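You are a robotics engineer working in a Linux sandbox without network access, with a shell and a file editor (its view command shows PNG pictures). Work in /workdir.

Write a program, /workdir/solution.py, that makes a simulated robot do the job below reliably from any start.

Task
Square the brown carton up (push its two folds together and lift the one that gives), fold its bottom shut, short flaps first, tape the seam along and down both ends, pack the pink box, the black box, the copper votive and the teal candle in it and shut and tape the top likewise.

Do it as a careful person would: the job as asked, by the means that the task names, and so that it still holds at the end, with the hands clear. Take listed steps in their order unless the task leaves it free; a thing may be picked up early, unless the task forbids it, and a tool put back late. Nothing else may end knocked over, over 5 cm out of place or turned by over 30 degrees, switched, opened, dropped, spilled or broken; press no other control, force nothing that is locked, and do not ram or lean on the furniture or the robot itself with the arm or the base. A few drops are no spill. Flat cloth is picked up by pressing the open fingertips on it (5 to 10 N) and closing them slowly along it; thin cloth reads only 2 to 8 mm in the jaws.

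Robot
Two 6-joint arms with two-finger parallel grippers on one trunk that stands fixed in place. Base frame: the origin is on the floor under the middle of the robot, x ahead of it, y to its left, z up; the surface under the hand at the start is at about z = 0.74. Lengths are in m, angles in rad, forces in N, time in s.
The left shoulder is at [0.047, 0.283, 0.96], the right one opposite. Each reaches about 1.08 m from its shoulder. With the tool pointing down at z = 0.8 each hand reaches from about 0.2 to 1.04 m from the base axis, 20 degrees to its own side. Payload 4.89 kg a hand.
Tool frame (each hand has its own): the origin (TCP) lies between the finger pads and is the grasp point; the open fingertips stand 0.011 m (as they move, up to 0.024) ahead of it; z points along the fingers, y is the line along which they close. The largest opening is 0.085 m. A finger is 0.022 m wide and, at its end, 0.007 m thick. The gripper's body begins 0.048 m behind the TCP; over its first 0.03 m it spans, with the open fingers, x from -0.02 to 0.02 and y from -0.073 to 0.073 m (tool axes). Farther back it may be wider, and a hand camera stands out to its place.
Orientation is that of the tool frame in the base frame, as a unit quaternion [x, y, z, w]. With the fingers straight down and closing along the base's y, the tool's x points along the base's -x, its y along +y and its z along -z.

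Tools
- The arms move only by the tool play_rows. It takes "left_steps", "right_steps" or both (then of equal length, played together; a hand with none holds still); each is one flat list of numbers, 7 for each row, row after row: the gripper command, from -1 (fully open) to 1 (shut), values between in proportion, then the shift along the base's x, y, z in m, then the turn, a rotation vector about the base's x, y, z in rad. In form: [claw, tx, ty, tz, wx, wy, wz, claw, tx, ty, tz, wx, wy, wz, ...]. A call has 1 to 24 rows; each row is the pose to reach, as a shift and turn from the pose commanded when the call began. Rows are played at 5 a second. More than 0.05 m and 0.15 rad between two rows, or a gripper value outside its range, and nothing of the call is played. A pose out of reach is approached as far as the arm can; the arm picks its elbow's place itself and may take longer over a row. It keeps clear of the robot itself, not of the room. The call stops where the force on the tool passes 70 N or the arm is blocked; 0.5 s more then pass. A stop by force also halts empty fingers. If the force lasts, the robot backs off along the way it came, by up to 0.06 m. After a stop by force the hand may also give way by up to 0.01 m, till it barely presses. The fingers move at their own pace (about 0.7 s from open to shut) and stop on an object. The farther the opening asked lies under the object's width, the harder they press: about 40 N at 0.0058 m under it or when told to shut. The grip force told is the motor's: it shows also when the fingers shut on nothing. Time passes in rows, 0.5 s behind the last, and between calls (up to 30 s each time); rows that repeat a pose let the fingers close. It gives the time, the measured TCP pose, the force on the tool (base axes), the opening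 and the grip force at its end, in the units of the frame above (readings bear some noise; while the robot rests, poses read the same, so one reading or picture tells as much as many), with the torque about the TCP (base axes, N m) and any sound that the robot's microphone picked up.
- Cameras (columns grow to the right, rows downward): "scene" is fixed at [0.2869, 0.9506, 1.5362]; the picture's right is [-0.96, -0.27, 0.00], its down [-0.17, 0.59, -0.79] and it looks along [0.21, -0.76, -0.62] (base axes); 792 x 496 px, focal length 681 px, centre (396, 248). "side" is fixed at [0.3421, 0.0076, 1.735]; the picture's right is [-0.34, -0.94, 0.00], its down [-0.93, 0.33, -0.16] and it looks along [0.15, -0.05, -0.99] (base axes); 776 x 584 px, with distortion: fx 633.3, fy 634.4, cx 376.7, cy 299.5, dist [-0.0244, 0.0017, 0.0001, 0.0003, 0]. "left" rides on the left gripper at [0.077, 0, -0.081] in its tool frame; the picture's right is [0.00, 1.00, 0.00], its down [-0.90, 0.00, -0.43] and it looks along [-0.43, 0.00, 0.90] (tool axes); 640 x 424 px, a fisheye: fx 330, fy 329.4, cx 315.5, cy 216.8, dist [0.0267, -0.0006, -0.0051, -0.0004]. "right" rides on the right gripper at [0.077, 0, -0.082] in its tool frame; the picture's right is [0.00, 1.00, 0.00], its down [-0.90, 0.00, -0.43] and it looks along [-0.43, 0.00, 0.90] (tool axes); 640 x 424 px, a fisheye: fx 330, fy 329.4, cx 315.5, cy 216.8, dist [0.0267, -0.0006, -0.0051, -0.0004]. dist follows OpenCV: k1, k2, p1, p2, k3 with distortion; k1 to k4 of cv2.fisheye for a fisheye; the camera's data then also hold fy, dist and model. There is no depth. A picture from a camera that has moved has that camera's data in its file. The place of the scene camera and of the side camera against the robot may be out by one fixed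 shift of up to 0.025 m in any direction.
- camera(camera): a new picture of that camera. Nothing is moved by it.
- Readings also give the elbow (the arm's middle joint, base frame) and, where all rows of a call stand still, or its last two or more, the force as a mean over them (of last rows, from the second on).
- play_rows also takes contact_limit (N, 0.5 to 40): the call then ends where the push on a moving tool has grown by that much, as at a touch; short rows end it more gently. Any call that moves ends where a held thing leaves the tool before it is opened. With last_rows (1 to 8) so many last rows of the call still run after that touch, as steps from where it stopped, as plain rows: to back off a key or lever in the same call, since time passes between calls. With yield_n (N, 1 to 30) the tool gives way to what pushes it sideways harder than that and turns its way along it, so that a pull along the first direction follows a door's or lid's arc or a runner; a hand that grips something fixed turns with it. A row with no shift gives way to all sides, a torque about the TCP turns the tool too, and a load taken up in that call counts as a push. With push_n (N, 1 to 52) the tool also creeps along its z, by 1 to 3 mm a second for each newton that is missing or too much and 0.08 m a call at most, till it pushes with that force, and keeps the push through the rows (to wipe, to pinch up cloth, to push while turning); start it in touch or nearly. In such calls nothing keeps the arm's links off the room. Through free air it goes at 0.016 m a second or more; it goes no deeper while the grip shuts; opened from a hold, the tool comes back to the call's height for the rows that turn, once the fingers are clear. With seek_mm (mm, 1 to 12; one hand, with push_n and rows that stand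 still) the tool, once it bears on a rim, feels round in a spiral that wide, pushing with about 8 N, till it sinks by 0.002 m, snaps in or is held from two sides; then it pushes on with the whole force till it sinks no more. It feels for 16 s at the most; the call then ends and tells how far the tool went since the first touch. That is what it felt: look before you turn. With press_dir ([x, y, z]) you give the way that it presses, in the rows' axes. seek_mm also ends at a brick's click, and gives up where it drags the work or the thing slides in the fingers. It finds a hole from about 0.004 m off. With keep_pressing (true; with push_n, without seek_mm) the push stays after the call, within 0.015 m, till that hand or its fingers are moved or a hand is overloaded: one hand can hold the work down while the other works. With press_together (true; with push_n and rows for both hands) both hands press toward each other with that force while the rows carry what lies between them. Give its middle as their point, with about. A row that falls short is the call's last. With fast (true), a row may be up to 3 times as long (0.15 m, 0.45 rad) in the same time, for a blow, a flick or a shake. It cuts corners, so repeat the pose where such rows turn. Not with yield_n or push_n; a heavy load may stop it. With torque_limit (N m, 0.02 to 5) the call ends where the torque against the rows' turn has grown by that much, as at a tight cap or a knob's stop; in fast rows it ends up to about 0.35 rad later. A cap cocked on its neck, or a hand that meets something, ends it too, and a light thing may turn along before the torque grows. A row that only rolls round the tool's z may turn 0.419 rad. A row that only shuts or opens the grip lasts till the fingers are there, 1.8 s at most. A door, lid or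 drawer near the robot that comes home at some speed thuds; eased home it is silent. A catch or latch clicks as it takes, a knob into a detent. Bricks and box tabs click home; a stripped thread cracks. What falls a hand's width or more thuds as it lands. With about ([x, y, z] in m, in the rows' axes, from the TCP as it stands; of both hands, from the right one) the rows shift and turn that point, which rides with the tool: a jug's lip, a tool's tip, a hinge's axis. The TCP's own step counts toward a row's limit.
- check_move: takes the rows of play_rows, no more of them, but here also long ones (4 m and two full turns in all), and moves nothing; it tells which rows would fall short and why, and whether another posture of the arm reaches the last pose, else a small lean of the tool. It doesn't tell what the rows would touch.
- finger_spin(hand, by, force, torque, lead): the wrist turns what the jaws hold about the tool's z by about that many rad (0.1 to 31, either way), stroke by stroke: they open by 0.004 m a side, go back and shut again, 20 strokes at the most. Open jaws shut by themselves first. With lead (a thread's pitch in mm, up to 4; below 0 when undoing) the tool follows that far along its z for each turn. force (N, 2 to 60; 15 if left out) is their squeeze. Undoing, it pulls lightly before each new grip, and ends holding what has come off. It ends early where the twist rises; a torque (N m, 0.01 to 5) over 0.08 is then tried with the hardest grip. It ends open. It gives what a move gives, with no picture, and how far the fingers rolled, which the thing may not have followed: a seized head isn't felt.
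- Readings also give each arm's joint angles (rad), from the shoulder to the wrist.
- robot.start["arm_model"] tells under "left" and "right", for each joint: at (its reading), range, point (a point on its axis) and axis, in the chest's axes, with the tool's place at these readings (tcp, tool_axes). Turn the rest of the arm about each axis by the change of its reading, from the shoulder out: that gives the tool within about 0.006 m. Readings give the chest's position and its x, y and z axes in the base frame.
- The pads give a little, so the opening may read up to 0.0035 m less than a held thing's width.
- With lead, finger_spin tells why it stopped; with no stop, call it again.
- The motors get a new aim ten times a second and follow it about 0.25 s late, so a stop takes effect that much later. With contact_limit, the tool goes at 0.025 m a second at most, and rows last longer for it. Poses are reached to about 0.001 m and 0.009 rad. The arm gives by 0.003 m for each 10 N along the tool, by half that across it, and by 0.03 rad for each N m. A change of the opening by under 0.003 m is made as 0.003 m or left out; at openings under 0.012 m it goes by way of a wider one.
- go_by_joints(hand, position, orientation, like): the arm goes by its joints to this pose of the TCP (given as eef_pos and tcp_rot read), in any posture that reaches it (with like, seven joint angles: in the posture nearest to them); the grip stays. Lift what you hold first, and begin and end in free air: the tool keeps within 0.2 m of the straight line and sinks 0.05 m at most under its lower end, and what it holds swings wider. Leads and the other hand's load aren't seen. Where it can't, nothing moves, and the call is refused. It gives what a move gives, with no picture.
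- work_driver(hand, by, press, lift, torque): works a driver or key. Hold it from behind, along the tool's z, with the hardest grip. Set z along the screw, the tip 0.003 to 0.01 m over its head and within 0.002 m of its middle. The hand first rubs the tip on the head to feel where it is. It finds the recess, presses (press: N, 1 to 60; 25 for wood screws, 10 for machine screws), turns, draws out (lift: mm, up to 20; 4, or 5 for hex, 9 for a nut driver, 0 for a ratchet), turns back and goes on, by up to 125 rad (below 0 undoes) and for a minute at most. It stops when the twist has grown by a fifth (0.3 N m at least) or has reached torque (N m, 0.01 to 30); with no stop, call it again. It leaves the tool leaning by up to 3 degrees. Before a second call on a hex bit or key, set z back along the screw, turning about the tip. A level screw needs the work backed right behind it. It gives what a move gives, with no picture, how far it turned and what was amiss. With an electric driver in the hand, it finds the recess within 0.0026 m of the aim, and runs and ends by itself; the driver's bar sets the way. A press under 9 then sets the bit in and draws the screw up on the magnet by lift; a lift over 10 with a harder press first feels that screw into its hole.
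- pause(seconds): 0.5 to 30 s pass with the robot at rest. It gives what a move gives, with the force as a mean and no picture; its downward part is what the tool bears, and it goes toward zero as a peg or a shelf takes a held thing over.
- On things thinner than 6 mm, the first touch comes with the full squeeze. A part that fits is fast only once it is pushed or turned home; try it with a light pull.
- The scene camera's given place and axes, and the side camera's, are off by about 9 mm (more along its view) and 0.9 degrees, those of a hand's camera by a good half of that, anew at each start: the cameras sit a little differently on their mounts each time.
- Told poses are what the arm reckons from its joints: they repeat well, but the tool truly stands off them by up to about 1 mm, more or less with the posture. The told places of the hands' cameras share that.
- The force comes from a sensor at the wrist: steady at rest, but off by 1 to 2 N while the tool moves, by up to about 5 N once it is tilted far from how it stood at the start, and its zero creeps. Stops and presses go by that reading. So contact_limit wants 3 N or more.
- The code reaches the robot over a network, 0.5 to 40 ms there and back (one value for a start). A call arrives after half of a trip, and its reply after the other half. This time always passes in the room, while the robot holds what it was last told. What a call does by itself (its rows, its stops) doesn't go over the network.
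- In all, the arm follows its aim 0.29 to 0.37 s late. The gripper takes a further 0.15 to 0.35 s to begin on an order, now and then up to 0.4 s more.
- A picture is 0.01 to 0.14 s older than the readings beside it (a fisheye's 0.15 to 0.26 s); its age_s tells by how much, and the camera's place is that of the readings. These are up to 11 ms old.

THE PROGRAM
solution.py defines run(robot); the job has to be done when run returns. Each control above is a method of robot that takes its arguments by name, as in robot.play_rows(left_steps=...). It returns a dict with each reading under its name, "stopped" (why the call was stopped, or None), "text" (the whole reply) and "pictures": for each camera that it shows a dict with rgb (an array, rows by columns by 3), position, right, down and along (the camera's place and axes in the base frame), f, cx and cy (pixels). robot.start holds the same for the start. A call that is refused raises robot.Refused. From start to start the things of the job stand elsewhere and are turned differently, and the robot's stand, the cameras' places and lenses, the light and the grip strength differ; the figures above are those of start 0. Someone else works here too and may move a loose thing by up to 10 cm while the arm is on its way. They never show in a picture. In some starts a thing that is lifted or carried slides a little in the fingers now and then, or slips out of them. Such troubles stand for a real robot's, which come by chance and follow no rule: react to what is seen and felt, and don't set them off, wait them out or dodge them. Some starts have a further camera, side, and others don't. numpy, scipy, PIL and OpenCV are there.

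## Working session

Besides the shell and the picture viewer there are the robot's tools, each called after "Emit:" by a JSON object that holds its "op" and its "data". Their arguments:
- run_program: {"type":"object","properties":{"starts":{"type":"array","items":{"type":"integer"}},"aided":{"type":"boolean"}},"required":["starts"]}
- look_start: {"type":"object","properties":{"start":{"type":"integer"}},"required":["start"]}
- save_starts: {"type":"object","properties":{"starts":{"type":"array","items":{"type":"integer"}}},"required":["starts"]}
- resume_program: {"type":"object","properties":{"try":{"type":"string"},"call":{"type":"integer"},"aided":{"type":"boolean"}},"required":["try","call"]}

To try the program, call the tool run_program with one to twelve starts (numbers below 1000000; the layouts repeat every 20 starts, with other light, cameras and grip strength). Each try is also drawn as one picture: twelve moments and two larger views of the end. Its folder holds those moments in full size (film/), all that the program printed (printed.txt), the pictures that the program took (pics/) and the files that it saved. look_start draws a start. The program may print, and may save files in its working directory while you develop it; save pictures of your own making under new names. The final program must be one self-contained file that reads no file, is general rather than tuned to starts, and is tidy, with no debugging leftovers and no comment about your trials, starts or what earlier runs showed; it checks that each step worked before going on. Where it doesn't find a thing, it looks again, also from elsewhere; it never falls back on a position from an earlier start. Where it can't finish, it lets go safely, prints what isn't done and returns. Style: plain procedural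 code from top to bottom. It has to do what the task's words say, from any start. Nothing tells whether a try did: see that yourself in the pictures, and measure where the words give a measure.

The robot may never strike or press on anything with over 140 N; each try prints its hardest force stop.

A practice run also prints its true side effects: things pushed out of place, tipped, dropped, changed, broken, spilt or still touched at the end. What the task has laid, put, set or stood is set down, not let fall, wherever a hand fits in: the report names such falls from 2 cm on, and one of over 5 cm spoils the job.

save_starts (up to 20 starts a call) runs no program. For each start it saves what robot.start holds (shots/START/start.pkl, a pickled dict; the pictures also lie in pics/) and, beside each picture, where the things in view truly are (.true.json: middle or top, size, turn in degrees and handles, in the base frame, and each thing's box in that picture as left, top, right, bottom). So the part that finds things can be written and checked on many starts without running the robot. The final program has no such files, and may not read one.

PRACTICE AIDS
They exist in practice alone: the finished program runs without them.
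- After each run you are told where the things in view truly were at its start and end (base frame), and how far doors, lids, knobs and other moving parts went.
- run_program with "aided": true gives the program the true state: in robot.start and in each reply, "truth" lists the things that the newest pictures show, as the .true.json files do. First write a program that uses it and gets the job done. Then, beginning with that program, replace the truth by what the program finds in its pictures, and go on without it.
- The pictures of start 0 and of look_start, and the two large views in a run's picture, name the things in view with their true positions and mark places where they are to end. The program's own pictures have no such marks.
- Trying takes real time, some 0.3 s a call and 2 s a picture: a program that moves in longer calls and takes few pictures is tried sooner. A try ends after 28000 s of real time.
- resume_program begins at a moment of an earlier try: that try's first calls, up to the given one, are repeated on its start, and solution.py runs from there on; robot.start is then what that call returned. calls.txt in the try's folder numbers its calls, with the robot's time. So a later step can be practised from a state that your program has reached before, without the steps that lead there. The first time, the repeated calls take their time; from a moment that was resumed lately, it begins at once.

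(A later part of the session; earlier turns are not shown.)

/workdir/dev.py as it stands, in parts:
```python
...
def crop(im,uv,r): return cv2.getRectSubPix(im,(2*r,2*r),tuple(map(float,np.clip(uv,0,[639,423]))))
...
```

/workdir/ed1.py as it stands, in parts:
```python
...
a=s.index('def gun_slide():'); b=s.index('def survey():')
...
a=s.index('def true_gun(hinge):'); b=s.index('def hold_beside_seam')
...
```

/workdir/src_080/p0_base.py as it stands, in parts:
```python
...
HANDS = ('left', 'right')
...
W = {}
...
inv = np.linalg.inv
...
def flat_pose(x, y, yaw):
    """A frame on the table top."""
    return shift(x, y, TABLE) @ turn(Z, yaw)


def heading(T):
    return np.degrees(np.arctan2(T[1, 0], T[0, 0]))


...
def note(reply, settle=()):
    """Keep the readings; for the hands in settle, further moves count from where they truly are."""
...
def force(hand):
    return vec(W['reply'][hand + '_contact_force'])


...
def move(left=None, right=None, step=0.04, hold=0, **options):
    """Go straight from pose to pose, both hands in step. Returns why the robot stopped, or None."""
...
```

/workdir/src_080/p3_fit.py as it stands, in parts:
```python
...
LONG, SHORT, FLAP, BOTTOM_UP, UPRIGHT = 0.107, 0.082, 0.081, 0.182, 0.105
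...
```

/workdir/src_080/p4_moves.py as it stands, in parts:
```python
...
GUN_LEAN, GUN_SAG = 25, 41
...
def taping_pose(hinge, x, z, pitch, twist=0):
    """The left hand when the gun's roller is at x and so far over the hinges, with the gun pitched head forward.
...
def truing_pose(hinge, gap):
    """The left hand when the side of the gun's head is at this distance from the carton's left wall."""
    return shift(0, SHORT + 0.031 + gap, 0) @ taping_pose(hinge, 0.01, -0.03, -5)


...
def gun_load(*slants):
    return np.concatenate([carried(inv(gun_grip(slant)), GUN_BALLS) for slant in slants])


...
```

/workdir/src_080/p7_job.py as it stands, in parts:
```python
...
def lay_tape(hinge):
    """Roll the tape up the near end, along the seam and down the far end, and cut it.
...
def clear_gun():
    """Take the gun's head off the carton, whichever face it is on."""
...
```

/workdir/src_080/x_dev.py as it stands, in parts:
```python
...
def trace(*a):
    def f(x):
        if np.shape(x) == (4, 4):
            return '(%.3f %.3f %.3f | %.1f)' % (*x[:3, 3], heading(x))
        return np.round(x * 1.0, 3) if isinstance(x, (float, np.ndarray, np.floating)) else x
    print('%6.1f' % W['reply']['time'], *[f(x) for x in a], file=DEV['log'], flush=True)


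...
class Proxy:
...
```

View /workdir/v/a.png

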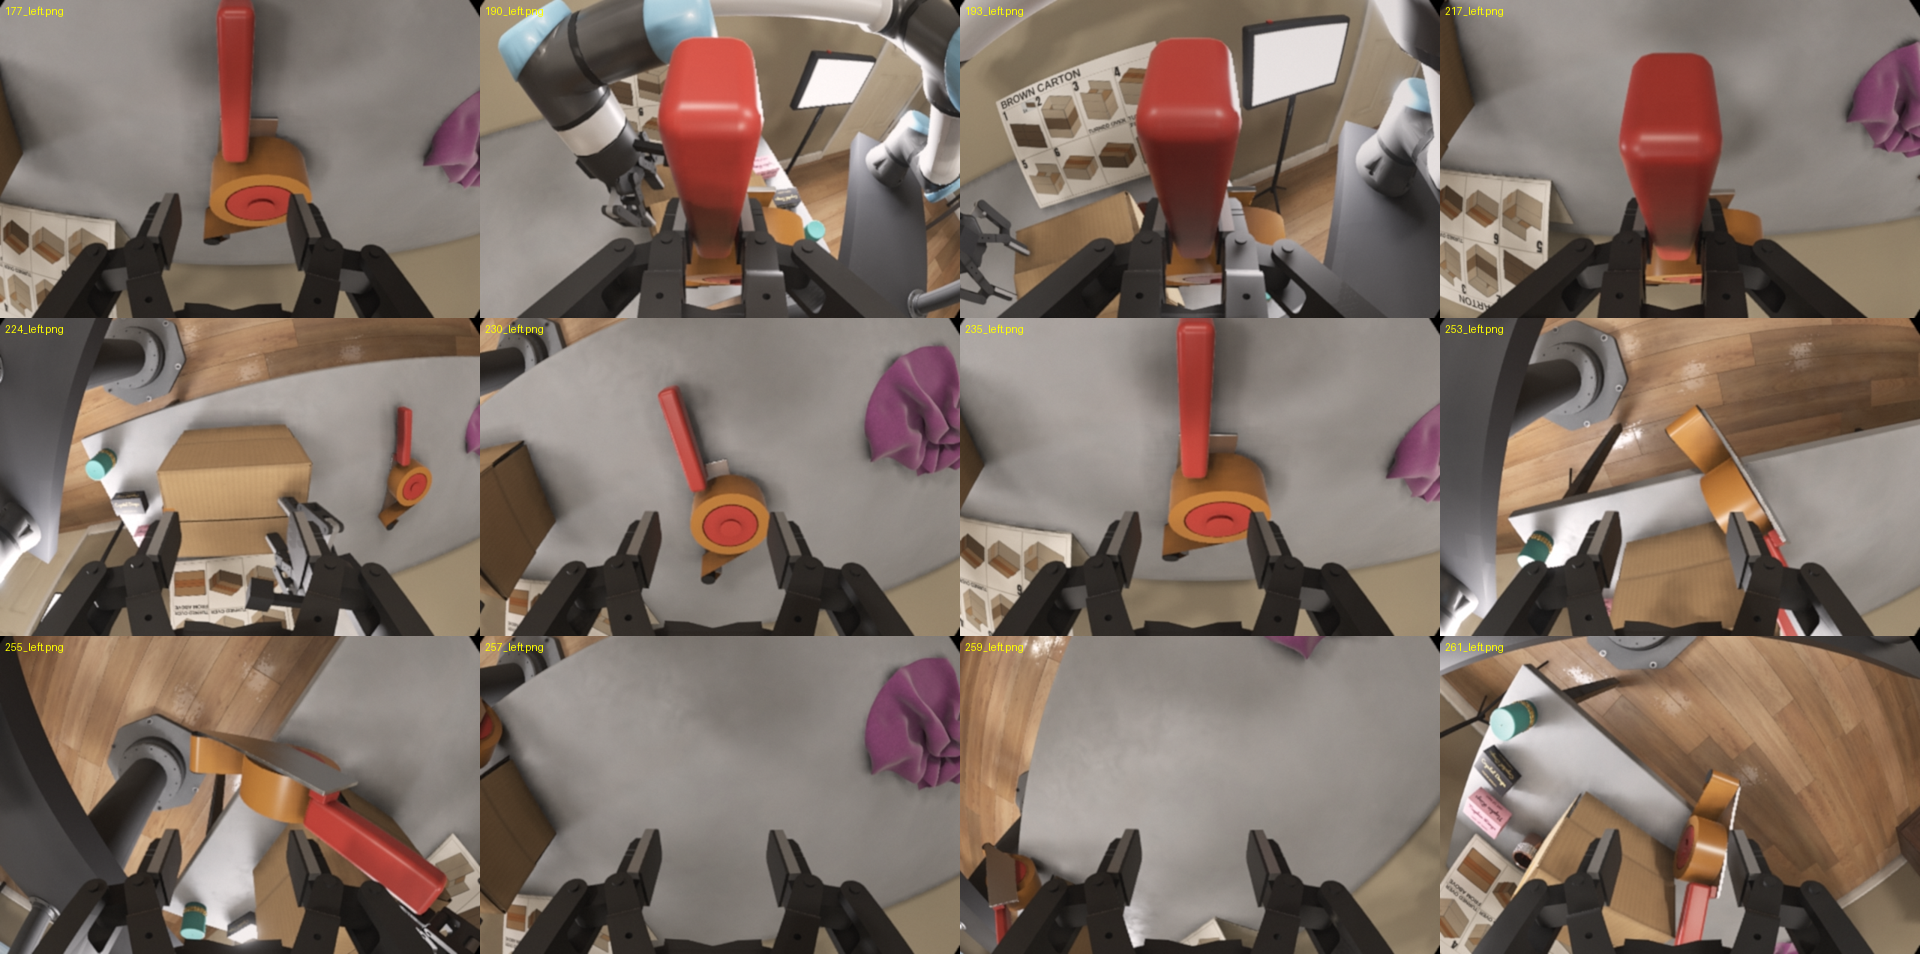

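```bash
cd /workdir && cat src/x_dev.py && python3 - <<'E'
from PIL import Image, ImageDraw
S=[800,801,802,803,804,805,806,807,808,810,811]
import glob
im=Image.new('RGB',(4*480,3*330))
for i,s in enumerate(S):
    f=sorted(glob.glob(f'/workdir/runs/080_start{s}/pics/*_right.png'))[-1]
    p=Image.open(f).convert('RGB').crop((140,60,500,308)).resize((480,330),Image.LANCZOS); ImageDraw.Draw(p).text((5,5),str(s),fill='yellow'); im.paste(p,(i%4*480,i//4*330))
im.save('/workdir/v/a.png')
im=Image.new('RGB',(4*480,3*330))
for i,s in enumerate(S):
    f=sorted(glob.glob(f'/workdir/runs/080_start{s}/pics/*_left.png'))[-1]
    p=Image.open(f).convert('RGB').crop((140,60,500,308)).resize((480,330),Image.LANCZOS); ImageDraw.Draw(p).text((5,5),str(s),fill='yellow'); im.paste(p,(i%4*480,i//4*330))
im.save('/workdir/v/b.png')
E
```

```text
import pickle, copy, traceback, time as _time
DEV = dict(log=open('log.txt', 'w'), pics=[], states={}, truth={})
np.set_printoptions(suppress=True, precision=3, linewidth=200)


def trace(*a):
    def f(x):
        if np.shape(x) == (4, 4):
            return '(%.3f %.3f %.3f | %.1f)' % (*x[:3, 3], heading(x))
        return np.round(x * 1.0, 3) if isinstance(x, (float, np.ndarray, np.floating)) else x
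    print('%6.1f' % W['reply']['time'], *[f(x) for x in a], file=DEV['log'], flush=True)


def snapshot(name):
    DEV['states'][name] = copy.deepcopy({k: v for k, v in W.items() if k != 'robot'})
    pickle.dump(DEV['states'], open('state.pkl', 'wb'))


class Proxy:
    def __init__(self, robot):
        self.r, self.start, self.Refused = robot, robot.start, robot.Refused

    def __getattr__(self, name):
        def call(**k):
            r = getattr(self.r, name)(**k)
            if name == 'camera':
                p = r['pictures'][k['camera']]
                t = r.get('truth') or []
                t = {x['name']: x for x in (t['things'] if isinstance(t, dict) else t)}
                DEV['truth'].update(t)
                DEV['pics'].append(dict({a: b for a, b in p.items() if a != 'rgb'}, hand=k['camera'], at=dict(W['at']), truth=t, t=W['reply']['time'],
                                        reply=W['reply'], askew=W['askew'], things=dict(W['things']), blocks=dict(W['blocks'])))
                pickle.dump(DEV['pics'], open('views.pkl', 'wb'))
                c = t.get('brown carton')
                g = t.get('red tape gun')
                if g and 'left' in W['load'] and len(W['load']) == 1:
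                    G = inv(W['at']['left'] @ inv(gun_grip(GUN_LEAN)))
                    m = apply(G, g['centre']) - 0.029 * Z
                    d = m + 0.029 * Z - apply(G, g['handles'][0])
                    trace('gun off', (m * 1000).round(), 'twist %.1f lean %.1f' % (np.degrees(np.arctan2(d[2], d[0])), np.degrees(np.arctan2(d[1], d[0])) - 10.8), W['reply']['left_ft_torque'])
                if c:
                    trace('  pic', len(DEV['pics']) - 1, k['camera'], 'TRUE', c['centre'], c.get('yaw'), c.get('tilt'),
                          ' '.join('%s=%d' % (''.join(w[0] for w in n.split()[2:]), x['now']) for n, x in sorted(t.items()) if 'now' in x and 'carton' in n))
                else:
                    trace('  pic', len(DEV['pics']) - 1, k['camera'])
            else:
                extra = ' | '.join(l for l in r['text'].split('\n') if not l.startswith(('left_', 'right_', 'time', 'chest', 'left joints', 'right joints')))
                print('%6.1f' % r['time'], '   .', *['%s%s F%s o%.0f' % (h[0], np.round(vec(r[h + '_eef_pos']) * 1000).astype(int).tolist(), r[h + '_contact_force'], r[h + '_opening'] * 1000) + ('g%.0f' % r[h + '_finger_force'] if r[h + '_finger_force'] > 2 and r[h + '_opening'] > .001 else '')
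                                                 for h in HANDS], extra[:230], file=DEV['log'], flush=True)
                if DEV.get('spy'):
                    note(r)
                    self.camera(camera='scene')
            return r
        return call


def run(robot):
    if not STATE:
        start_up(Proxy(robot))
    else:
        W['robot'] = Proxy(robot)
        W.update(pickle.loads(__import__('zlib').decompress(__import__('base64').b64decode(STATE))))
    for i, (what, step) in list(enumerate(STEPS))[FIRST:LAST]:
        snapshot(i)
        DEV['spy'] = i in SPY
        trace('=====', i, what)
        try:
            step()
        except (Exception, SystemExit) as why:
            print('FAILED', i, what, repr(why)[:200], 't=%.0f' % W['reply']['time'])
            trace(traceback.format_exc())
            W['robot'].camera(camera='scene')
            isinstance(why, SystemExit) or let_go()
            break
    else:
        snapshot(i + 1)
        print('done', i, 't=%.0f' % W['reply']['time'])
    W['robot'].camera(camera='scene')
```

View /workdir/v/a.png

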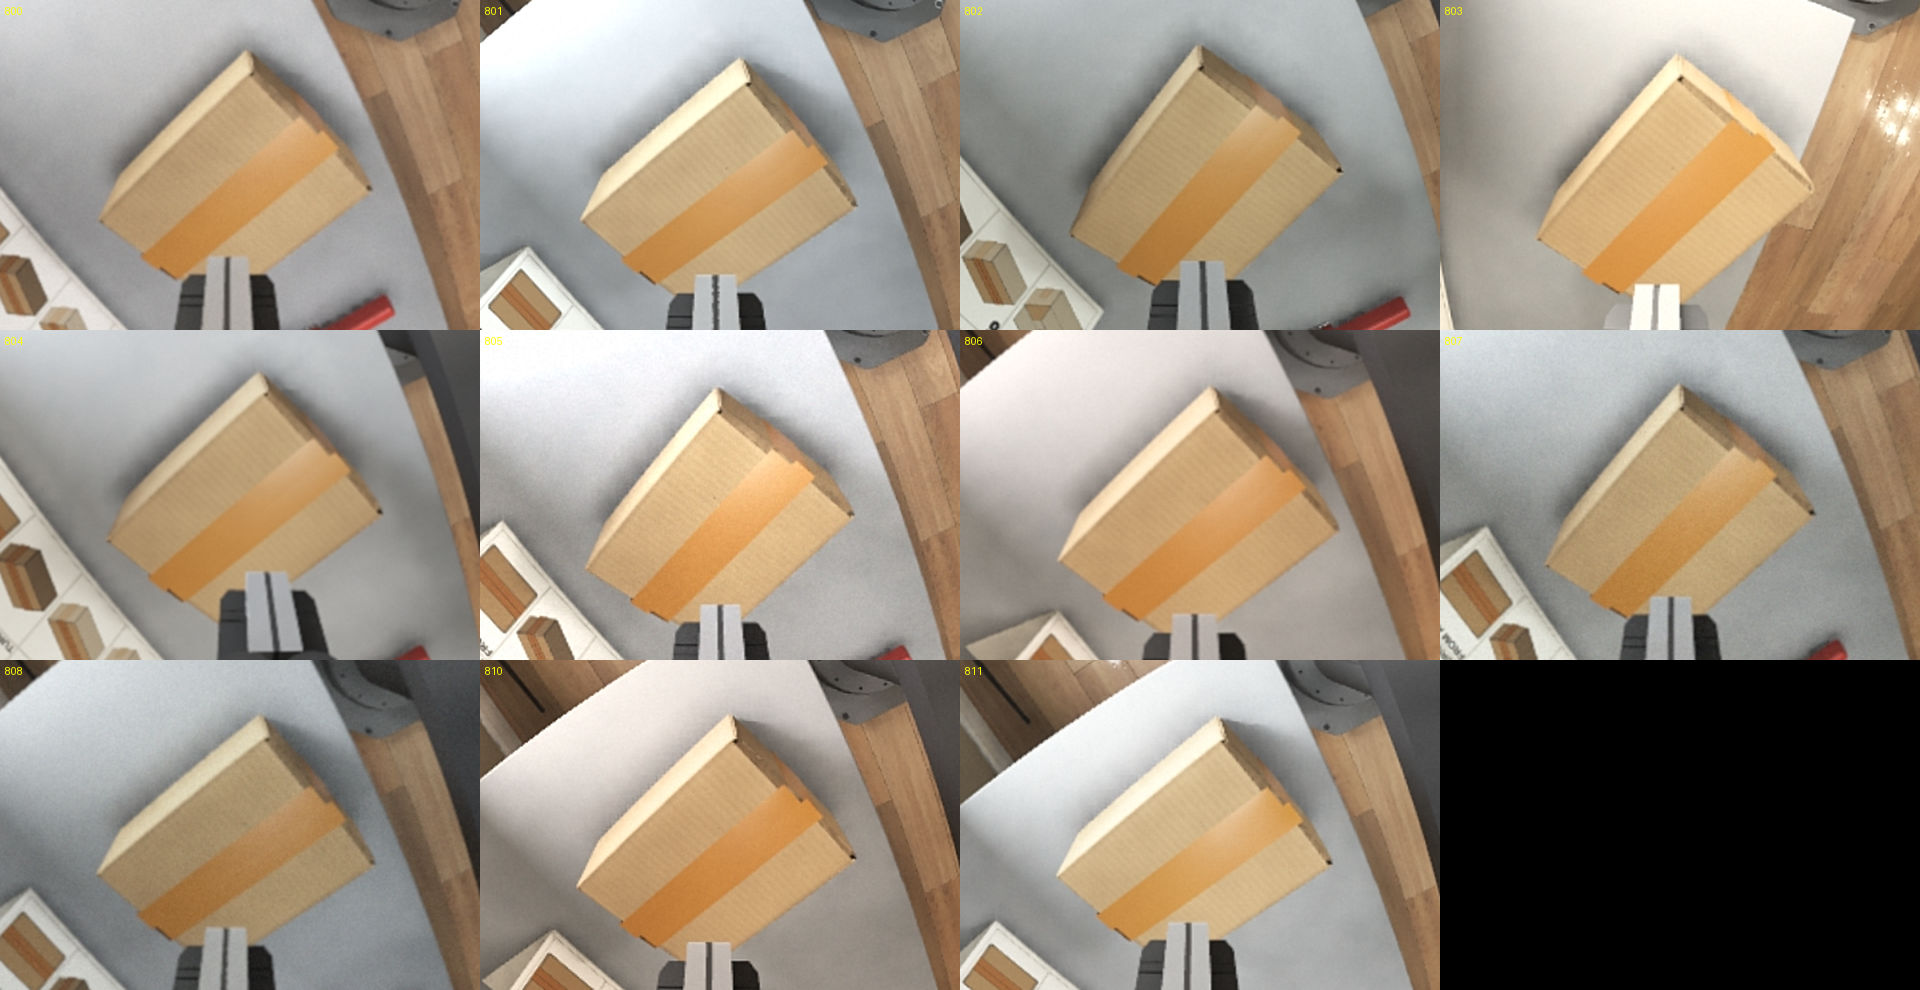

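```bash
cd /workdir && cat > e_809.py <<'E'


def run(robot):
    r = robot.start
    print({k: v for k, v in r.items() if k not in ('pictures', 'arm_model', 'truth', 'text')})
    p = robot.camera(camera='scene')
    t = p['truth']; t = t['things'] if isinstance(t, dict) else t
    for x in t:
        if x['name'] in ('red tape gun', 'brown carton', 'brown carton inside'):
            print(x)
    robot.camera(camera='side'); robot.camera(camera='left'); robot.camera(camera='right')
E
EXP=e_809.py ./mk 4
```

```text
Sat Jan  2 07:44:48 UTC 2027
```

Emit:
{"op": "resume_program", "data": {"try": "080_start809", "call": 176, "aided": true}}

```text
start 809: the program ran to its end; ended at 422 s after 4 calls; force stops 0; side effects: carton back bottom is still touched; carton front bottom is still touched; tape gun is still touched; picture: runs/081_start809/film.png
truly, at the start (base frame, m): brown carton middle [0.751, 0.094, 0.742], turned -131.0 degrees; pink box middle [0.447, -0.234, 0.763], turned 43.0 degrees; brown carton inside top [0.717, 0.124, 0.823], turned -131.0 degrees; black box middle [0.359, -0.173, 0.757], turned 36.0 degrees; copper votive middle [0.423, -0.068, 0.771], turned -89.0 degrees; teal candle middle [0.382, 0.084, 0.773], turned -75.0 degrees; carton leaflet middle [0.744, -0.262, 0.873], turned -139.0 degrees; brown carton left bottom flap middle [0.701, 0.171, 0.748], turned to 0.0 degrees (shut 90.0, open 0.0); brown carton right top flap middle [0.695, -0.103, 0.745], turned to -0.0 degrees (shut 90.0, open 0.0); brown carton front bottom flap middle [0.682, 0.154, 0.742], turned to 0.0 degrees (shut 90.0, open 0.0); brown carton right wall middle [0.629, -0.046, 0.745], turned to 2.0 degrees (shut 90.0, open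 0.0); brown carton back top flap middle [0.715, -0.086, 0.751], turned to 0.0 degrees (shut 90.0, open 0.0); brown carton back wall middle [0.646, -0.026, 0.751], turned to 178.0 degrees (shut 90.0, open 0.0); brown carton right bottom flap middle [0.563, 0.012, 0.745], turned to -0.0 degrees (shut 90.0, open 0.0); brown carton left wall middle [0.767, 0.113, 0.748], turned to 2.0 degrees (shut 90.0, open 0.0); brown carton back bottom flap middle [0.577, 0.034, 0.751], turned to 0.0 degrees (shut 90.0, open 0.0)
truly, at the end (base frame, m): brown carton middle [0.486, 0.102, 0.871], turned -145.0 degrees; pink box middle [0.447, -0.234, 0.763], turned 43.0 degrees; brown carton inside top [0.533, 0.035, 0.916], turned -145.0 degrees; black box middle [0.359, -0.173, 0.757], turned 36.0 degrees; copper votive middle [0.528, -0.143, 0.771], turned -34.0 degrees; teal candle middle [0.269, -0.096, 0.773], turned 69.0 degrees; brown carton left bottom flap middle [0.584, 0.072, 0.918], turned to 89.6 degrees (shut 90.0, open 0.0); brown carton front bottom flap middle [0.509, 0.069, 0.924], turned to 86.9 degrees (shut 90.0, open 0.0); brown carton left wall middle [0.618, 0.094, 0.871], turned to 87.6 degrees (shut 90.0, open 0.0); brown carton back bottom flap middle [0.551, -0.002, 0.925], turned to 86.3 degrees (shut 90.0, open 0.0); red tape gun middle [0.348, -0.055, 0.982], turned -3.0 degrees; brown carton back wall middle [0.575, -0.036, 0.871], turned to 92.4 degrees (shut 90.0, open 0.0); brown carton right bottom flap middle [0.477, -0.006, 0.918], turned to 89.6 degrees (shut 90.0, open 0.0); brown carton left top flap middle [0.618, 0.094, 0.784], turned to -0.0 degrees (shut 90.0, open 0.0); brown carton right wall middle [0.443, -0.028, 0.871], turned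 to 87.6 degrees (shut 90.0, open 0.0); brown carton front top flap middle [0.486, 0.102, 0.78], turned to -0.4 degrees (shut 90.0, open 0.0)
truly, parts that move: brown carton left bottom flap turns from 90 (shut) to 0 (open) degrees: 0 at the start, -0.2 to 92.6 on the way, 89.6 at the end; brown carton right top flap turns from 90 (shut) to 0 (open) degrees: -0 at the start, -0 to -0 on the way, -0 at the end; brown carton front bottom flap turns from 90 (shut) to 0 (open) degrees: 0 at the start, 0 to 90.3 on the way, 86.9 at the end; brown carton right wall turns from 90 (shut) to 0 (open) degrees: 2 at the start, 2 to 135 on the way, 87.6 at the end; brown carton back top flap turns from 90 (shut) to 0 (open) degrees: 0 at the start, -1.7 to 3.9 on the way, 0.5 at the end; brown carton back wall turns from 90 (shut) to 0 (open) degrees: 178 at the start, 45 to 178 on the way, 92.4 at the end; brown carton right bottom flap turns from 90 (shut) to 0 (open) degrees: -0 at the start, -0.9 to 93.2 on the way, 89.6 at the end; brown carton left wall turns from 90 (shut) to 0 (open) degrees: 2 at the start, 2 to 135 on the way, 87.6 at the end
{'stopped': None, 'time': 421.6, 'left_eef_pos': [0.3416, -0.0388, 1.0515], 'left_tcp_rot': [0.643, -0.538, 0.522, 0.155], 'left_contact_force': [-7.9, -5.5, -2.7], 'left_mean force': [-7.81, -5.35, -2.74], 'left_ft_torque': [-0.18, 1.23, 0.23], 'left_opening': 0.0255, 'left_finger_force': 40.1, 'left_joint angles': [0.609, 0.058, 0.0, 2.489, 3.669, 1.227, 2.573], 'left_elbow': [0.0761, 0.3999, 1.384], 'right_eef_pos': [0.5868, 0.0728, 0.9482], 'right_tcp_rot': [-0.174, 0.97, -0.03, -0.165], 'right_contact_force': [2.7, 1.6, 6.7], 'right_mean force': [2.51, 1.71, 6.78], 'right_ft_torque': [0.03, -0.15, 0.01], 'right_opening': 0.0609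, 'right_finger_force': 1.8, 'right_joint angles': [0.543, 0.787, 0.0, 0.913, 1.368, 1.508, 0.18], 'right_elbow': [0.314, -0.258, 1.2601], "left joints allow a turn about the tool's z of": [5.585, -0.524], 'chest position': [-0.0002, -0.0, 0.96], 'chest axes': [[1.0, 0.0, 0.0001], [0.0, 1.0, 0.0001], [-0.0001, -0.0001, 1.0]]}
{'name': 'brown carton', 'centre': [0.486, 0.102, 0.871], 'size': [0.21, 0.101, 0.004], 'yaw': -145.0, 'tilt': 90, 'foot_top_z': [0.821, 0.922]}
{'name': 'brown carton inside', 'top': [0.533, 0.035, 0.916], 'size': [0.198, 0.148], 'yaw': -145.0}
{'name': 'red tape gun', 'centre': [0.348, -0.055, 0.982], 'size': [0.307, 0.125, 0.058], 'yaw': -3.0, 'tilt': 97, 'foot_top_z': [0.816, 1.148], 'handles': [[0.339, -0.046, 1.076]]}
```

```bash
cd /workdir && ls runs/081_start809/pics runs/081_start809/film | tr '\n' ' '; python3 - <<'E'
import glob
from PIL import Image
fs=sorted(glob.glob('/workdir/runs/081_start809/pics/*.png'))[-4:]
im=Image.new('RGB',(1600,1100))
for i,f in enumerate(fs): im.paste(Image.open(f).convert('RGB'),(i%2*800,i//2*550))
im.save('/workdir/v/a.png'); print(fs)
E
```

```text
runs/081_start809/film: 00_0s.png 01_49s.png 02_72s.png 03_96s.png 04_118s.png 05_142s.png 06_177s.png 07_215s.png 08_259s.png 09_322s.png 10_400s.png 11_422s.png  runs/081_start809/pics: 212_scene.json 212_scene.png 213_side.json 213_side.png 214_left.json 214_left.png 215_right.json 215_right.png ['/workdir/runs/081_start809/pics/212_scene.png', '/workdir/runs/081_start809/pics/213_side.png', '/workdir/runs/081_start809/pics/214_left.png', '/workdir/runs/081_start809/pics/215_right.png']
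```

View /workdir/v/a.png

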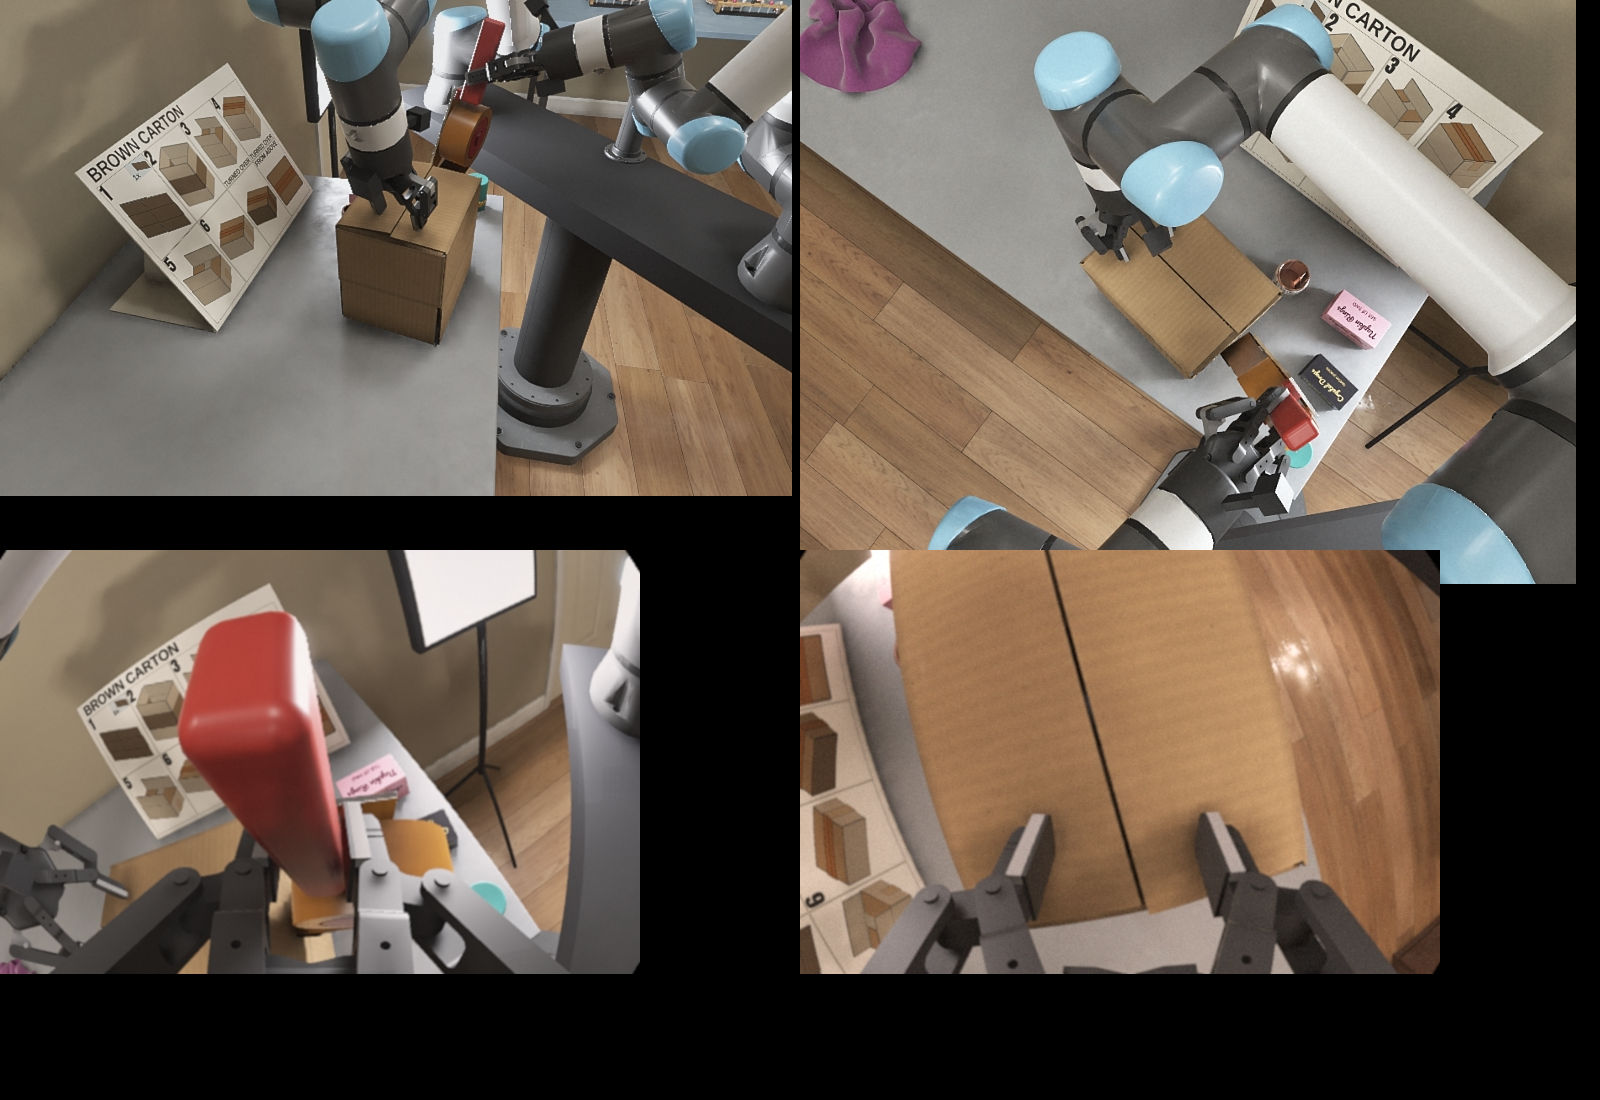

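```bash
cd /workdir && cat > e_809.py <<'E'


def run(robot):
    r = robot.start
    W.update(robot=Proxy(robot), heard=[], lost=np.eye(4))
    W.update({key: {} for key in ('at', 'aim', 'grip', 'load', 'base', 'limits', 'mount', 'askew', 'things', 'blocks')})
    note(r, HANDS)
    W['grip'].update(left=0, right=0.06)
    W['load']['left'] = gun_load(GUN_LEAN)
    F = W['at']['left'] @ inv(taping_pose(BOTTOM_UP, -0.145, 0, 10))
    trace('frame', F, F[:3, 2], force('left'), force('right'))
    W['things']['carton'] = flat_pose(*F[:2, 3], heading(F))
    W['tare'] = force('right') - 12 * Z
    DEV['spy'] = True
    W['robot'].camera(camera='scene')
    trace(DEV['truth']['brown carton inside'])
    W['robot'].camera(camera='side')
    try:
        trace(lay_tape(BOTTOM_UP))
        clear_gun()
    except Stuck as e:
        trace(e)
    W['robot'].camera(camera='side')
E
EXP=e_809.py ./mk 4
```

```text
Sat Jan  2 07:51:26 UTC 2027
```

Emit:
{"op": "resume_program", "data": {"try": "080_start809", "call": 160, "aided": true}}

```text
start 809: the program ran to its end; ended at 473 s after 87 calls; force stops 0; side effects: tape gun is still touched; picture: runs/082_start809/film.png
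truly, at the start (base frame, m): brown carton middle [0.751, 0.094, 0.742], turned -131.0 degrees; pink box middle [0.447, -0.234, 0.763], turned 43.0 degrees; brown carton inside top [0.717, 0.124, 0.823], turned -131.0 degrees; black box middle [0.359, -0.173, 0.757], turned 36.0 degrees; copper votive middle [0.423, -0.068, 0.771], turned -89.0 degrees; teal candle middle [0.382, 0.084, 0.773], turned -75.0 degrees; carton leaflet middle [0.744, -0.262, 0.873], turned -139.0 degrees; brown carton left bottom flap middle [0.701, 0.171, 0.748], turned to 0.0 degrees (shut 90.0, open 0.0); brown carton right top flap middle [0.695, -0.103, 0.745], turned to -0.0 degrees (shut 90.0, open 0.0); brown carton front bottom flap middle [0.682, 0.154, 0.742], turned to 0.0 degrees (shut 90.0, open 0.0); brown carton right wall middle [0.629, -0.046, 0.745], turned to 2.0 degrees (shut 90.0, open 0.0); brown carton back top flap middle [0.715, -0.086, 0.751], turned to 0.0 degrees (shut 90.0, open 0.0); brown carton back wall middle [0.646, -0.026, 0.751], turned to 178.0 degrees (shut 90.0, open 0.0); brown carton right bottom flap middle [0.563, 0.012, 0.745], turned to -0.0 degrees (shut 90.0, open 0.0); brown carton left wall middle [0.767, 0.113, 0.748], turned to 2.0 degrees (shut 90.0, open 0.0); brown carton back bottom flap middle [0.577, 0.034, 0.751], turned to 0.0 degrees (shut 90.0, open 0.0)
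truly, at the end (base frame, m): brown carton middle [0.752, 0.201, 0.871], turned -166.0 degrees; pink box middle [0.447, -0.234, 0.763], turned 43.0 degrees; brown carton inside top [0.771, 0.121, 0.916], turned -166.0 degrees; black box middle [0.359, -0.173, 0.757], turned 36.0 degrees; copper votive middle [0.528, -0.143, 0.771], turned -34.0 degrees; teal candle middle [0.269, -0.096, 0.773], turned 69.0 degrees; red tape gun middle [0.711, 0.113, 1.095], turned -148.0 degrees; brown carton front bottom flap middle [0.761, 0.161, 0.924], turned to 87.3 degrees (shut 90.0, open 0.0); brown carton back bottom flap middle [0.781, 0.081, 0.924], turned to 87.4 degrees (shut 90.0, open 0.0); brown carton right wall middle [0.667, 0.096, 0.871], turned to 90.0 degrees (shut 90.0, open 0.0); brown carton right bottom flap middle [0.707, 0.106, 0.919], turned to 89.5 degrees (shut 90.0, open 0.0); brown carton left bottom flap middle [0.835, 0.137, 0.919], turned to 89.5 degrees (shut 90.0, open 0.0); brown carton right top flap middle [0.667, 0.096, 0.784], turned to -0.0 degrees (shut 90.0, open 0.0); brown carton left wall middle [0.875, 0.146, 0.871], turned to 90.0 degrees (shut 90.0, open 0.0); brown carton back wall middle [0.791, 0.042, 0.871], turned to 90.0 degrees (shut 90.0, open 0.0); carton leaflet middle [0.744, -0.262, 0.873], turned -139.0 degrees
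truly, parts that move: brown carton left bottom flap turns from 90 (shut) to 0 (open) degrees: 0 at the start, -0.2 to 92.6 on the way, 89.5 at the end; brown carton right top flap turns from 90 (shut) to 0 (open) degrees: -0 at the start, -0 to -0 on the way, -0 at the end; brown carton front bottom flap turns from 90 (shut) to 0 (open) degrees: 0 at the start, 0 to 90.3 on the way, 87.3 at the end; brown carton right wall turns from 90 (shut) to 0 (open) degrees: 2 at the start, 2 to 135 on the way, 90 at the end; brown carton back top flap turns from 90 (shut) to 0 (open) degrees: 0 at the start, -1.7 to 3.9 on the way, 1 at the end; brown carton back wall turns from 90 (shut) to 0 (open) degrees: 178 at the start, 45 to 178 on the way, 90 at the end; brown carton right bottom flap turns from 90 (shut) to 0 (open) degrees: -0 at the start, -0.9 to 93.2 on the way, 89.5 at the end; brown carton left wall turns from 90 (shut) to 0 (open) degrees: 2 at the start, 2 to 135 on the way, 90 at the end
```

```bash
cd /workdir && cut -c1-175 runs/082_start809/log.txt | sed 's/ bb.*//; s/ bw=.*//' | head -90
```

```text
 400.4 frame (0.503 0.037 0.728 | 24.2) [0.053 0.015 0.999] [-3.4 -4.6 -1.4] [2.2 2.8 6.1]
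 400.4 gun off [ 14.  -1. -18.] twist -7.5 lean -0.1 [0.14, 0.38, 0.19]
 400.4   pic 0 scene TRUE [0.458, 0.061, 0.871] -135.0 90
 400.4 {'name': 'brown carton inside', 'top': [0.516, 0.003, 0.916], 'size': [0.198, 0.148], 'yaw': -135.0}
 400.4 gun off [ 14.  -1. -18.] twist -7.5 lean -0.1 [0.14, 0.38, 0.19]
 400.4   pic 1 side TRUE [0.458, 0.061, 0.871] -135.0 90
 402.6    . l[307, -52, 1054] F[-5.3, -5.5, -0.8] o22g40 r[586, 73, 948] F[2.9, 3.4, 6.1] o61 
 402.6 gun off [ 13.   0. -18.] twist -7.2 lean 0.9 [-0.19, 0.73, 0.04]
 402.6   pic 2 scene TRUE [0.459, 0.062, 0.871] -135.0 90
 403.9    . l[309, -50, 1053] F[-7.1, -6.8, -1.1] o22g40 r[586, 73, 948] F[3.5, 3.4, 6.0] o61g2 
 403.9 gun off [ 14.   0. -18.] twist -7.0 lean 0.3 [-0.31, 0.93, 0.09]
 403.9   pic 3 scene TRUE [0.459, 0.062, 0.871] -135.0 90
 405.1    . l[309, -50, 1053] F[-7.9, -6.2, -2.2] o22g40 r[587, 73, 948] F[4.2, 3.9, 6.4] o61g2 
 405.1 gun off [ 13.   1. -19.] twist -7.5 lean 0.8 [-0.4, 1.14, 0.07]
 405.1   pic 4 scene TRUE [0.46, 0.067, 0.871] -137.0 90
 406.4    . l[309, -50, 1053] F[-7.5, -6.7, -2.0] o22g40 r[587, 73, 948] F[4.2, 3.5, 6.5] o61g3 
 406.4 gun off [ 13.   1. -19.] twist -7.3 lean 1.3 [-0.37, 1.16, 0.06]
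 406.4   pic 5 scene TRUE [0.462, 0.072, 0.871] -138.0 90
 407.7    . l[309, -50, 1054] F[-8.6, -7.2, -1.9] o22g40 r[587, 74, 948] F[4.6, 3.4, 6.4] o61g3 
 407.7 gun off [ 14.   2. -19.] twist -7.6 lean 1.8 [-0.42, 1.34, 0.05]
 407.7   pic 6 scene TRUE [0.464, 0.075, 0.871] -139.0 90
 409.0    . l[308, -50, 1054] F[-8.7, -7.3, -2.1] o23g40 r[587, 74, 948] F[4.8, 3.8, 6.2] o61g3 
 409.0 gun off [ 14.   1. -18.] twist -7.4 lean 1.8 [-0.43, 1.4, 0.06]
 409.0   pic 7 scene TRUE [0.464, 0.076, 0.871] -140.0 90
 410.3    . l[309, -51, 1053] F[-9.0, -7.3, -1.7] o24g40 r[587, 73, 949] F[4.8, 3.3, 6.7] o61g2 
 410.3 gun off [ 13.   3. -18.] twist -7.6 lean 3.4 [-0.48, 1.43, 0.03]
 410.3   pic 8 scene TRUE [0.465, 0.077, 0.871] -140.0 90
 411.6    . l[309, -50, 1053] F[-6.7, -5.0, -1.9] o24g40 r[587, 73, 948] F[2.3, 2.4, 6.0] o61 
 411.6 gun off [ 13.   4. -19.] twist -7.8 lean 4.7 [-0.06, 1.02, 0.17]
 411.6   pic 9 scene TRUE [0.473, 0.093, 0.871] -144.0 90
 411.6 wall -0.13 11 1.072 0
 413.5    . l[310, -50, 1072] F[-7.0, -4.7, -2.6] o24g40 r[586, 73, 948] F[2.5, 2.2, 6.3] o61 heard: rip
 413.5 gun off [ 13.   4. -19.] twist -7.9 lean 4.1 [-0.15, 0.97, 0.19]
 413.5   pic 10 scene TRUE [0.474, 0.094, 0.871] -144.0 90
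 413.5 wall -0.13 11 1.222 1
 416.8    . l[333, -39, 1129] F[-2.5, -2.0, -1.9] o22g40 r[586, 73, 948] F[1.3, 1.7, 7.1] o61 heard: rip
 416.8 gun off [ 14.  -0. -20.] twist -8.8 lean 0.6 [0.47, 0.02, 0.37]
 416.8   pic 11 scene TRUE [0.474, 0.094, 0.871] -144.0 90
 419.9    . l[378, -19, 1142] F[-2.4, -2.2, -1.8] o22g40 r[586, 73, 948] F[1.8, 1.8, 6.6] o61 
 419.9 gun off [ 15.   0. -19.] twist -8.5 lean 0.6 [0.53, -0.04, 0.34]
 419.9   pic 12 scene TRUE [0.474, 0.094, 0.871] -144.0 90
 419.9 tape heard 1 0 True
 421.4    . l[377, -20, 1136] F[-3.7, -3.4, 0.7] o22g40 r[586, 73, 948] F[1.4, 1.3, 6.8] o61 
 421.4 gun off [ 15.  -1. -19.] twist -8.4 lean 0.0 [0.3, 0.22, 0.26]
 421.4   pic 13 scene TRUE [0.474, 0.094, 0.871] -144.0 90
 422.7    . l[377, -19, 1134] F[-4.8, -5.0, 0.8] o22g39 r[586, 73, 948] F[1.4, 1.4, 6.3] o61 heard: rip
 422.7 gun off [ 16.  -0. -19.] twist -8.5 lean 0.3 [0.17, 0.43, 0.27]
 422.7   pic 14 scene TRUE [0.474, 0.094, 0.871] -144.0 90
 423.9    . l[377, -19, 1131] F[-5.3, -4.7, 0.0] o22g40 r[586, 73, 948] F[1.5, 1.9, 6.3] o61 
 423.9 gun off [ 15.  -0. -20.] twist -9.3 lean -0.1 [0.08, 0.49, 0.25]
 423.9   pic 15 scene TRUE [0.474, 0.094, 0.871] -144.0 90
 425.2    . l[377, -20, 1129] F[-5.5, -4.8, -1.2] o22g40 r[586, 73, 948] F[1.8, 1.5, 6.5] o61 heard: rip
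 425.2 gun off [ 15.   0. -20.] twist -8.7 lean 0.3 [0.05, 0.48, 0.3]
 425.2   pic 16 scene TRUE [0.474, 0.094, 0.871] -144.0 90
 426.5    . l[376, -20, 1126] F[-5.6, -4.4, -1.5] o22g39 r[586, 73, 948] F[1.8, 1.7, 6.4] o61g2 
 426.5 gun off [ 15.  -0. -20.] twist -8.8 lean 0.2 [0.08, 0.48, 0.31]
 426.5   pic 17 scene TRUE [0.474, 0.094, 0.871] -144.0 90
 427.8    . l[376, -20, 1124] F[-5.2, -4.8, -1.0] o22g40 r[586, 73, 948] F[1.6, 1.9, 6.8] o61 
 427.8 gun off [ 14.  -0. -20.] twist -8.8 lean 0.2 [0.2, 0.54, 0.29]
 427.8   pic 18 scene TRUE [0.474, 0.094, 0.871] -144.0 90
 429.1    . l[376, -20, 1122] F[-5.1, -4.3, -1.1] o22g39 r[586, 73, 948] F[1.7, 1.5, 6.7] o61g2 
 429.1 gun off [ 15.  -0. -20.] twist -8.8 lean 0.2 [0.17, 0.53, 0.25]
 429.1   pic 19 scene TRUE [0.474, 0.094, 0.871] -144.0 90
 430.4    . l[376, -20, 1120] F[-5.6, -4.7, -1.1] o22g40 r[586, 73, 948] F[1.7, 1.5, 6.4] o61 
 430.4 gun off [ 15.  -1. -19.] twist -8.2 lean 0.1 [0.18, 0.48, 0.36]
 430.4   pic 20 scene TRUE [0.474, 0.094, 0.871] -144.0 90
 431.7    . l[377, -20, 1118] F[-5.2, -4.1, -1.5] o22g40 r[586, 73, 948] F[1.7, 1.7, 6.4] o61 
 431.7 gun off [ 14.  -0. -20.] twist -8.9 lean 0.3 [0.12, 0.5, 0.25]
 431.7   pic 21 scene TRUE [0.474, 0.094, 0.871] -144.0 90
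 434.0    . l[419, 0, 1120] F[-8.2, -5.3, -2.3] o22g40 r[587, 73, 948] F[3.4, 1.6, 6.8] o61 
 434.0 gun off [ 15.   1. -20.] twist -8.5 lean 1.4 [-0.14, 1.08, 0.22]
 434.0   pic 22 scene TRUE [0.497, 0.114, 0.872] -147.0 90
 435.3    . l[419, -1, 1118] F[-8.0, -5.9, -1.2] o22g40 r[587, 73, 948] F[3.1, 1.5, 6.3] o61 
 435.3 gun off [ 15.   1. -19.] twist -8.4 lean 1.6 [-0.11, 1.05, 0.22]
 435.3   pic 23 scene TRUE [0.498, 0.114, 0.871] -147.0 90
 436.6    . l[419, -1, 1116] F[-8.1, -6.1, -1.0] o22g40 r[587, 73, 948] F[2.9, 1.3, 6.1] o61 
 436.6 gun off [ 15.   0. -20.] twist -8.7 lean 1.0 [-0.11, 1.03, 0.24]
 436.6   pic 24 scene TRUE [0.498, 0.114, 0.871] -147.0 90
 438.6    . l[452, 14, 1116] F[-8.0, -6.3, -1.3] o22g40 r[587, 73, 948] F[2.9, 1.7, 6.1] o61 
 438.6 gun off [ 15.  -0. -20.] twist -8.7 lean 0.8 [-0.05, 0.96, 0.29]
 438.6   pic 25 scene TRUE [0.521, 0.13, 0.871] -147.0 90
 438.6 tape heard 2 0 True
 440.3    . l[454, 15, 1117] F[-2.2, -2.5, -2.3] o22g40 r[631, -28, 985] F[-1.0, 0.0, 0.3] o66 
 440.3 gun off [ 16.  -0. -19.] twist -8.7 lean 0.4 [0.5, -0.1, 0.33]
 440.3   pic 26 scene TRUE [0.533, 0.138, 0.871] -147.0 90
 442.9    . l[453, 15, 1117] F[-3.9, -2.4, -2.0] o22g40 r[510, -45, 967] F[1.4, 0.4, 1.8] o0 
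 442.9 gun off [ 16.  -0. -20.] twist -9.3 lean 0.6 [0.56, 0.18, 0.28]
 442.9   pic 27 scene TRUE [0.533, 0.138, 0.871] -147.0 90
 444.8    . l[453, 15, 1116] F[-3.7, -2.9, -3.1] o22g40 r[511, -44, 940] F[-0.8, -0.5, 12.8] o0 
 444.8 gun off [ 15.  -0. -19.] twist -8.7 lean 0.1 [0.53, 0.34, 0.2]
```

```bash
cd /workdir && cat > e_809.py <<'E'


def run(robot):
    r = robot.start
    W.update(robot=Proxy(robot), heard=[], lost=np.eye(4))
    W.update({key: {} for key in ('at', 'aim', 'grip', 'load', 'base', 'limits', 'mount', 'askew', 'things', 'blocks')})
    note(r, HANDS)
    W['grip'].update(left=0, right=0.06)
    W['load']['left'] = gun_load(GUN_LEAN)
    F = W['at']['left'] @ inv(truing_pose(BOTTOM_UP, 0.07))
    trace('frame', F, F[:3, 2], force('left'), force('right'))
    DEV['spy'] = True
    W['robot'].camera(camera='scene')
    trace(DEV['truth']['brown carton inside'])
    W['robot'].camera(camera='side')
    for gap in (0.05, 0.04, 0.03, 0.02, 0.01, 0):
        trace(gap, move(left=F @ truing_pose(BOTTOM_UP, gap), step=0.01, hold=2))
        W['robot'].camera(camera='side')
E
EXP=e_809.py ./mk 4
```

```text
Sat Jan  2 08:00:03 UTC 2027
```

Emit:
{"op": "resume_program", "data": {"try": "080_start809", "call": 154, "aided": true}}

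```text
start 809: the program ran to its end; ended at 399 s after 20 calls; force stops 0; side effects: carton back bottom is still touched; carton front bottom is still touched; tape gun is still touched; picture: runs/083_start809/film.png
truly, at the start (base frame, m): brown carton middle [0.751, 0.094, 0.742], turned -131.0 degrees; pink box middle [0.447, -0.234, 0.763], turned 43.0 degrees; brown carton inside top [0.717, 0.124, 0.823], turned -131.0 degrees; black box middle [0.359, -0.173, 0.757], turned 36.0 degrees; copper votive middle [0.423, -0.068, 0.771], turned -89.0 degrees; teal candle middle [0.382, 0.084, 0.773], turned -75.0 degrees; carton leaflet middle [0.744, -0.262, 0.873], turned -139.0 degrees; brown carton left bottom flap middle [0.701, 0.171, 0.748], turned to 0.0 degrees (shut 90.0, open 0.0); brown carton right top flap middle [0.695, -0.103, 0.745], turned to -0.0 degrees (shut 90.0, open 0.0); brown carton front bottom flap middle [0.682, 0.154, 0.742], turned to 0.0 degrees (shut 90.0, open 0.0); brown carton right wall middle [0.629, -0.046, 0.745], turned to 2.0 degrees (shut 90.0, open 0.0); brown carton back top flap middle [0.715, -0.086, 0.751], turned to 0.0 degrees (shut 90.0, open 0.0); brown carton back wall middle [0.646, -0.026, 0.751], turned to 178.0 degrees (shut 90.0, open 0.0); brown carton right bottom flap middle [0.563, 0.012, 0.745], turned to -0.0 degrees (shut 90.0, open 0.0); brown carton left wall middle [0.767, 0.113, 0.748], turned to 2.0 degrees (shut 90.0, open 0.0); brown carton back bottom flap middle [0.577, 0.034, 0.751], turned to 0.0 degrees (shut 90.0, open 0.0)
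truly, at the end (base frame, m): brown carton middle [0.467, 0.089, 0.871], turned -144.0 degrees; pink box middle [0.447, -0.234, 0.763], turned 43.0 degrees; brown carton inside top [0.515, 0.022, 0.916], turned -144.0 degrees; black box middle [0.359, -0.173, 0.757], turned 36.0 degrees; copper votive middle [0.526, -0.14, 0.771], turned -34.0 degrees; teal candle middle [0.269, -0.096, 0.773], turned 69.0 degrees; brown carton left bottom flap middle [0.571, 0.062, 0.918], turned to 89.7 degrees (shut 90.0, open 0.0); brown carton left wall middle [0.604, 0.087, 0.871], turned to 91.9 degrees (shut 90.0, open 0.0); red tape gun middle [0.481, 0.134, 1.037], turned 1.0 degrees; brown carton back bottom flap middle [0.543, -0.008, 0.922], turned to 90.0 degrees (shut 90.0, open 0.0); brown carton front bottom flap middle [0.491, 0.056, 0.922], turned to 89.8 degrees (shut 90.0, open 0.0); brown carton back wall middle [0.567, -0.041, 0.872], turned to 88.1 degrees (shut 90.0, open 0.0); brown carton right bottom flap middle [0.462, -0.014, 0.918], turned to 89.7 degrees (shut 90.0, open 0.0); brown carton left top flap middle [0.604, 0.086, 0.784], turned to -0.0 degrees (shut 90.0, open 0.0); brown carton back top flap middle [0.567, -0.04, 0.78], turned to 0.5 degrees (shut 90.0, open 0.0); brown carton right wall middle [0.43, -0.039, 0.872], turned to 91.9 degrees (shut 90.0, open 0.0)
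truly, parts that move: brown carton left bottom flap turns from 90 (shut) to 0 (open) degrees: 0 at the start, -0.2 to 92.6 on the way, 89.7 at the end; brown carton right top flap turns from 90 (shut) to 0 (open) degrees: -0 at the start, -0 to -0 on the way, -0 at the end; brown carton front bottom flap turns from 90 (shut) to 0 (open) degrees: 0 at the start, 0 to 90.3 on the way, 89.8 at the end; brown carton right wall turns from 90 (shut) to 0 (open) degrees: 2 at the start, 2 to 135 on the way, 91.9 at the end; brown carton back top flap turns from 90 (shut) to 0 (open) degrees: 0 at the start, -1.7 to 2.2 on the way, 0.5 at the end; brown carton back wall turns from 90 (shut) to 0 (open) degrees: 178 at the start, 45 to 178 on the way, 88.1 at the end; brown carton right bottom flap turns from 90 (shut) to 0 (open) degrees: -0 at the start, -0.9 to 93.2 on the way, 89.7 at the end; brown carton left wall turns from 90 (shut) to 0 (open) degrees: 2 at the start, 2 to 135 on the way, 91.9 at the end
```

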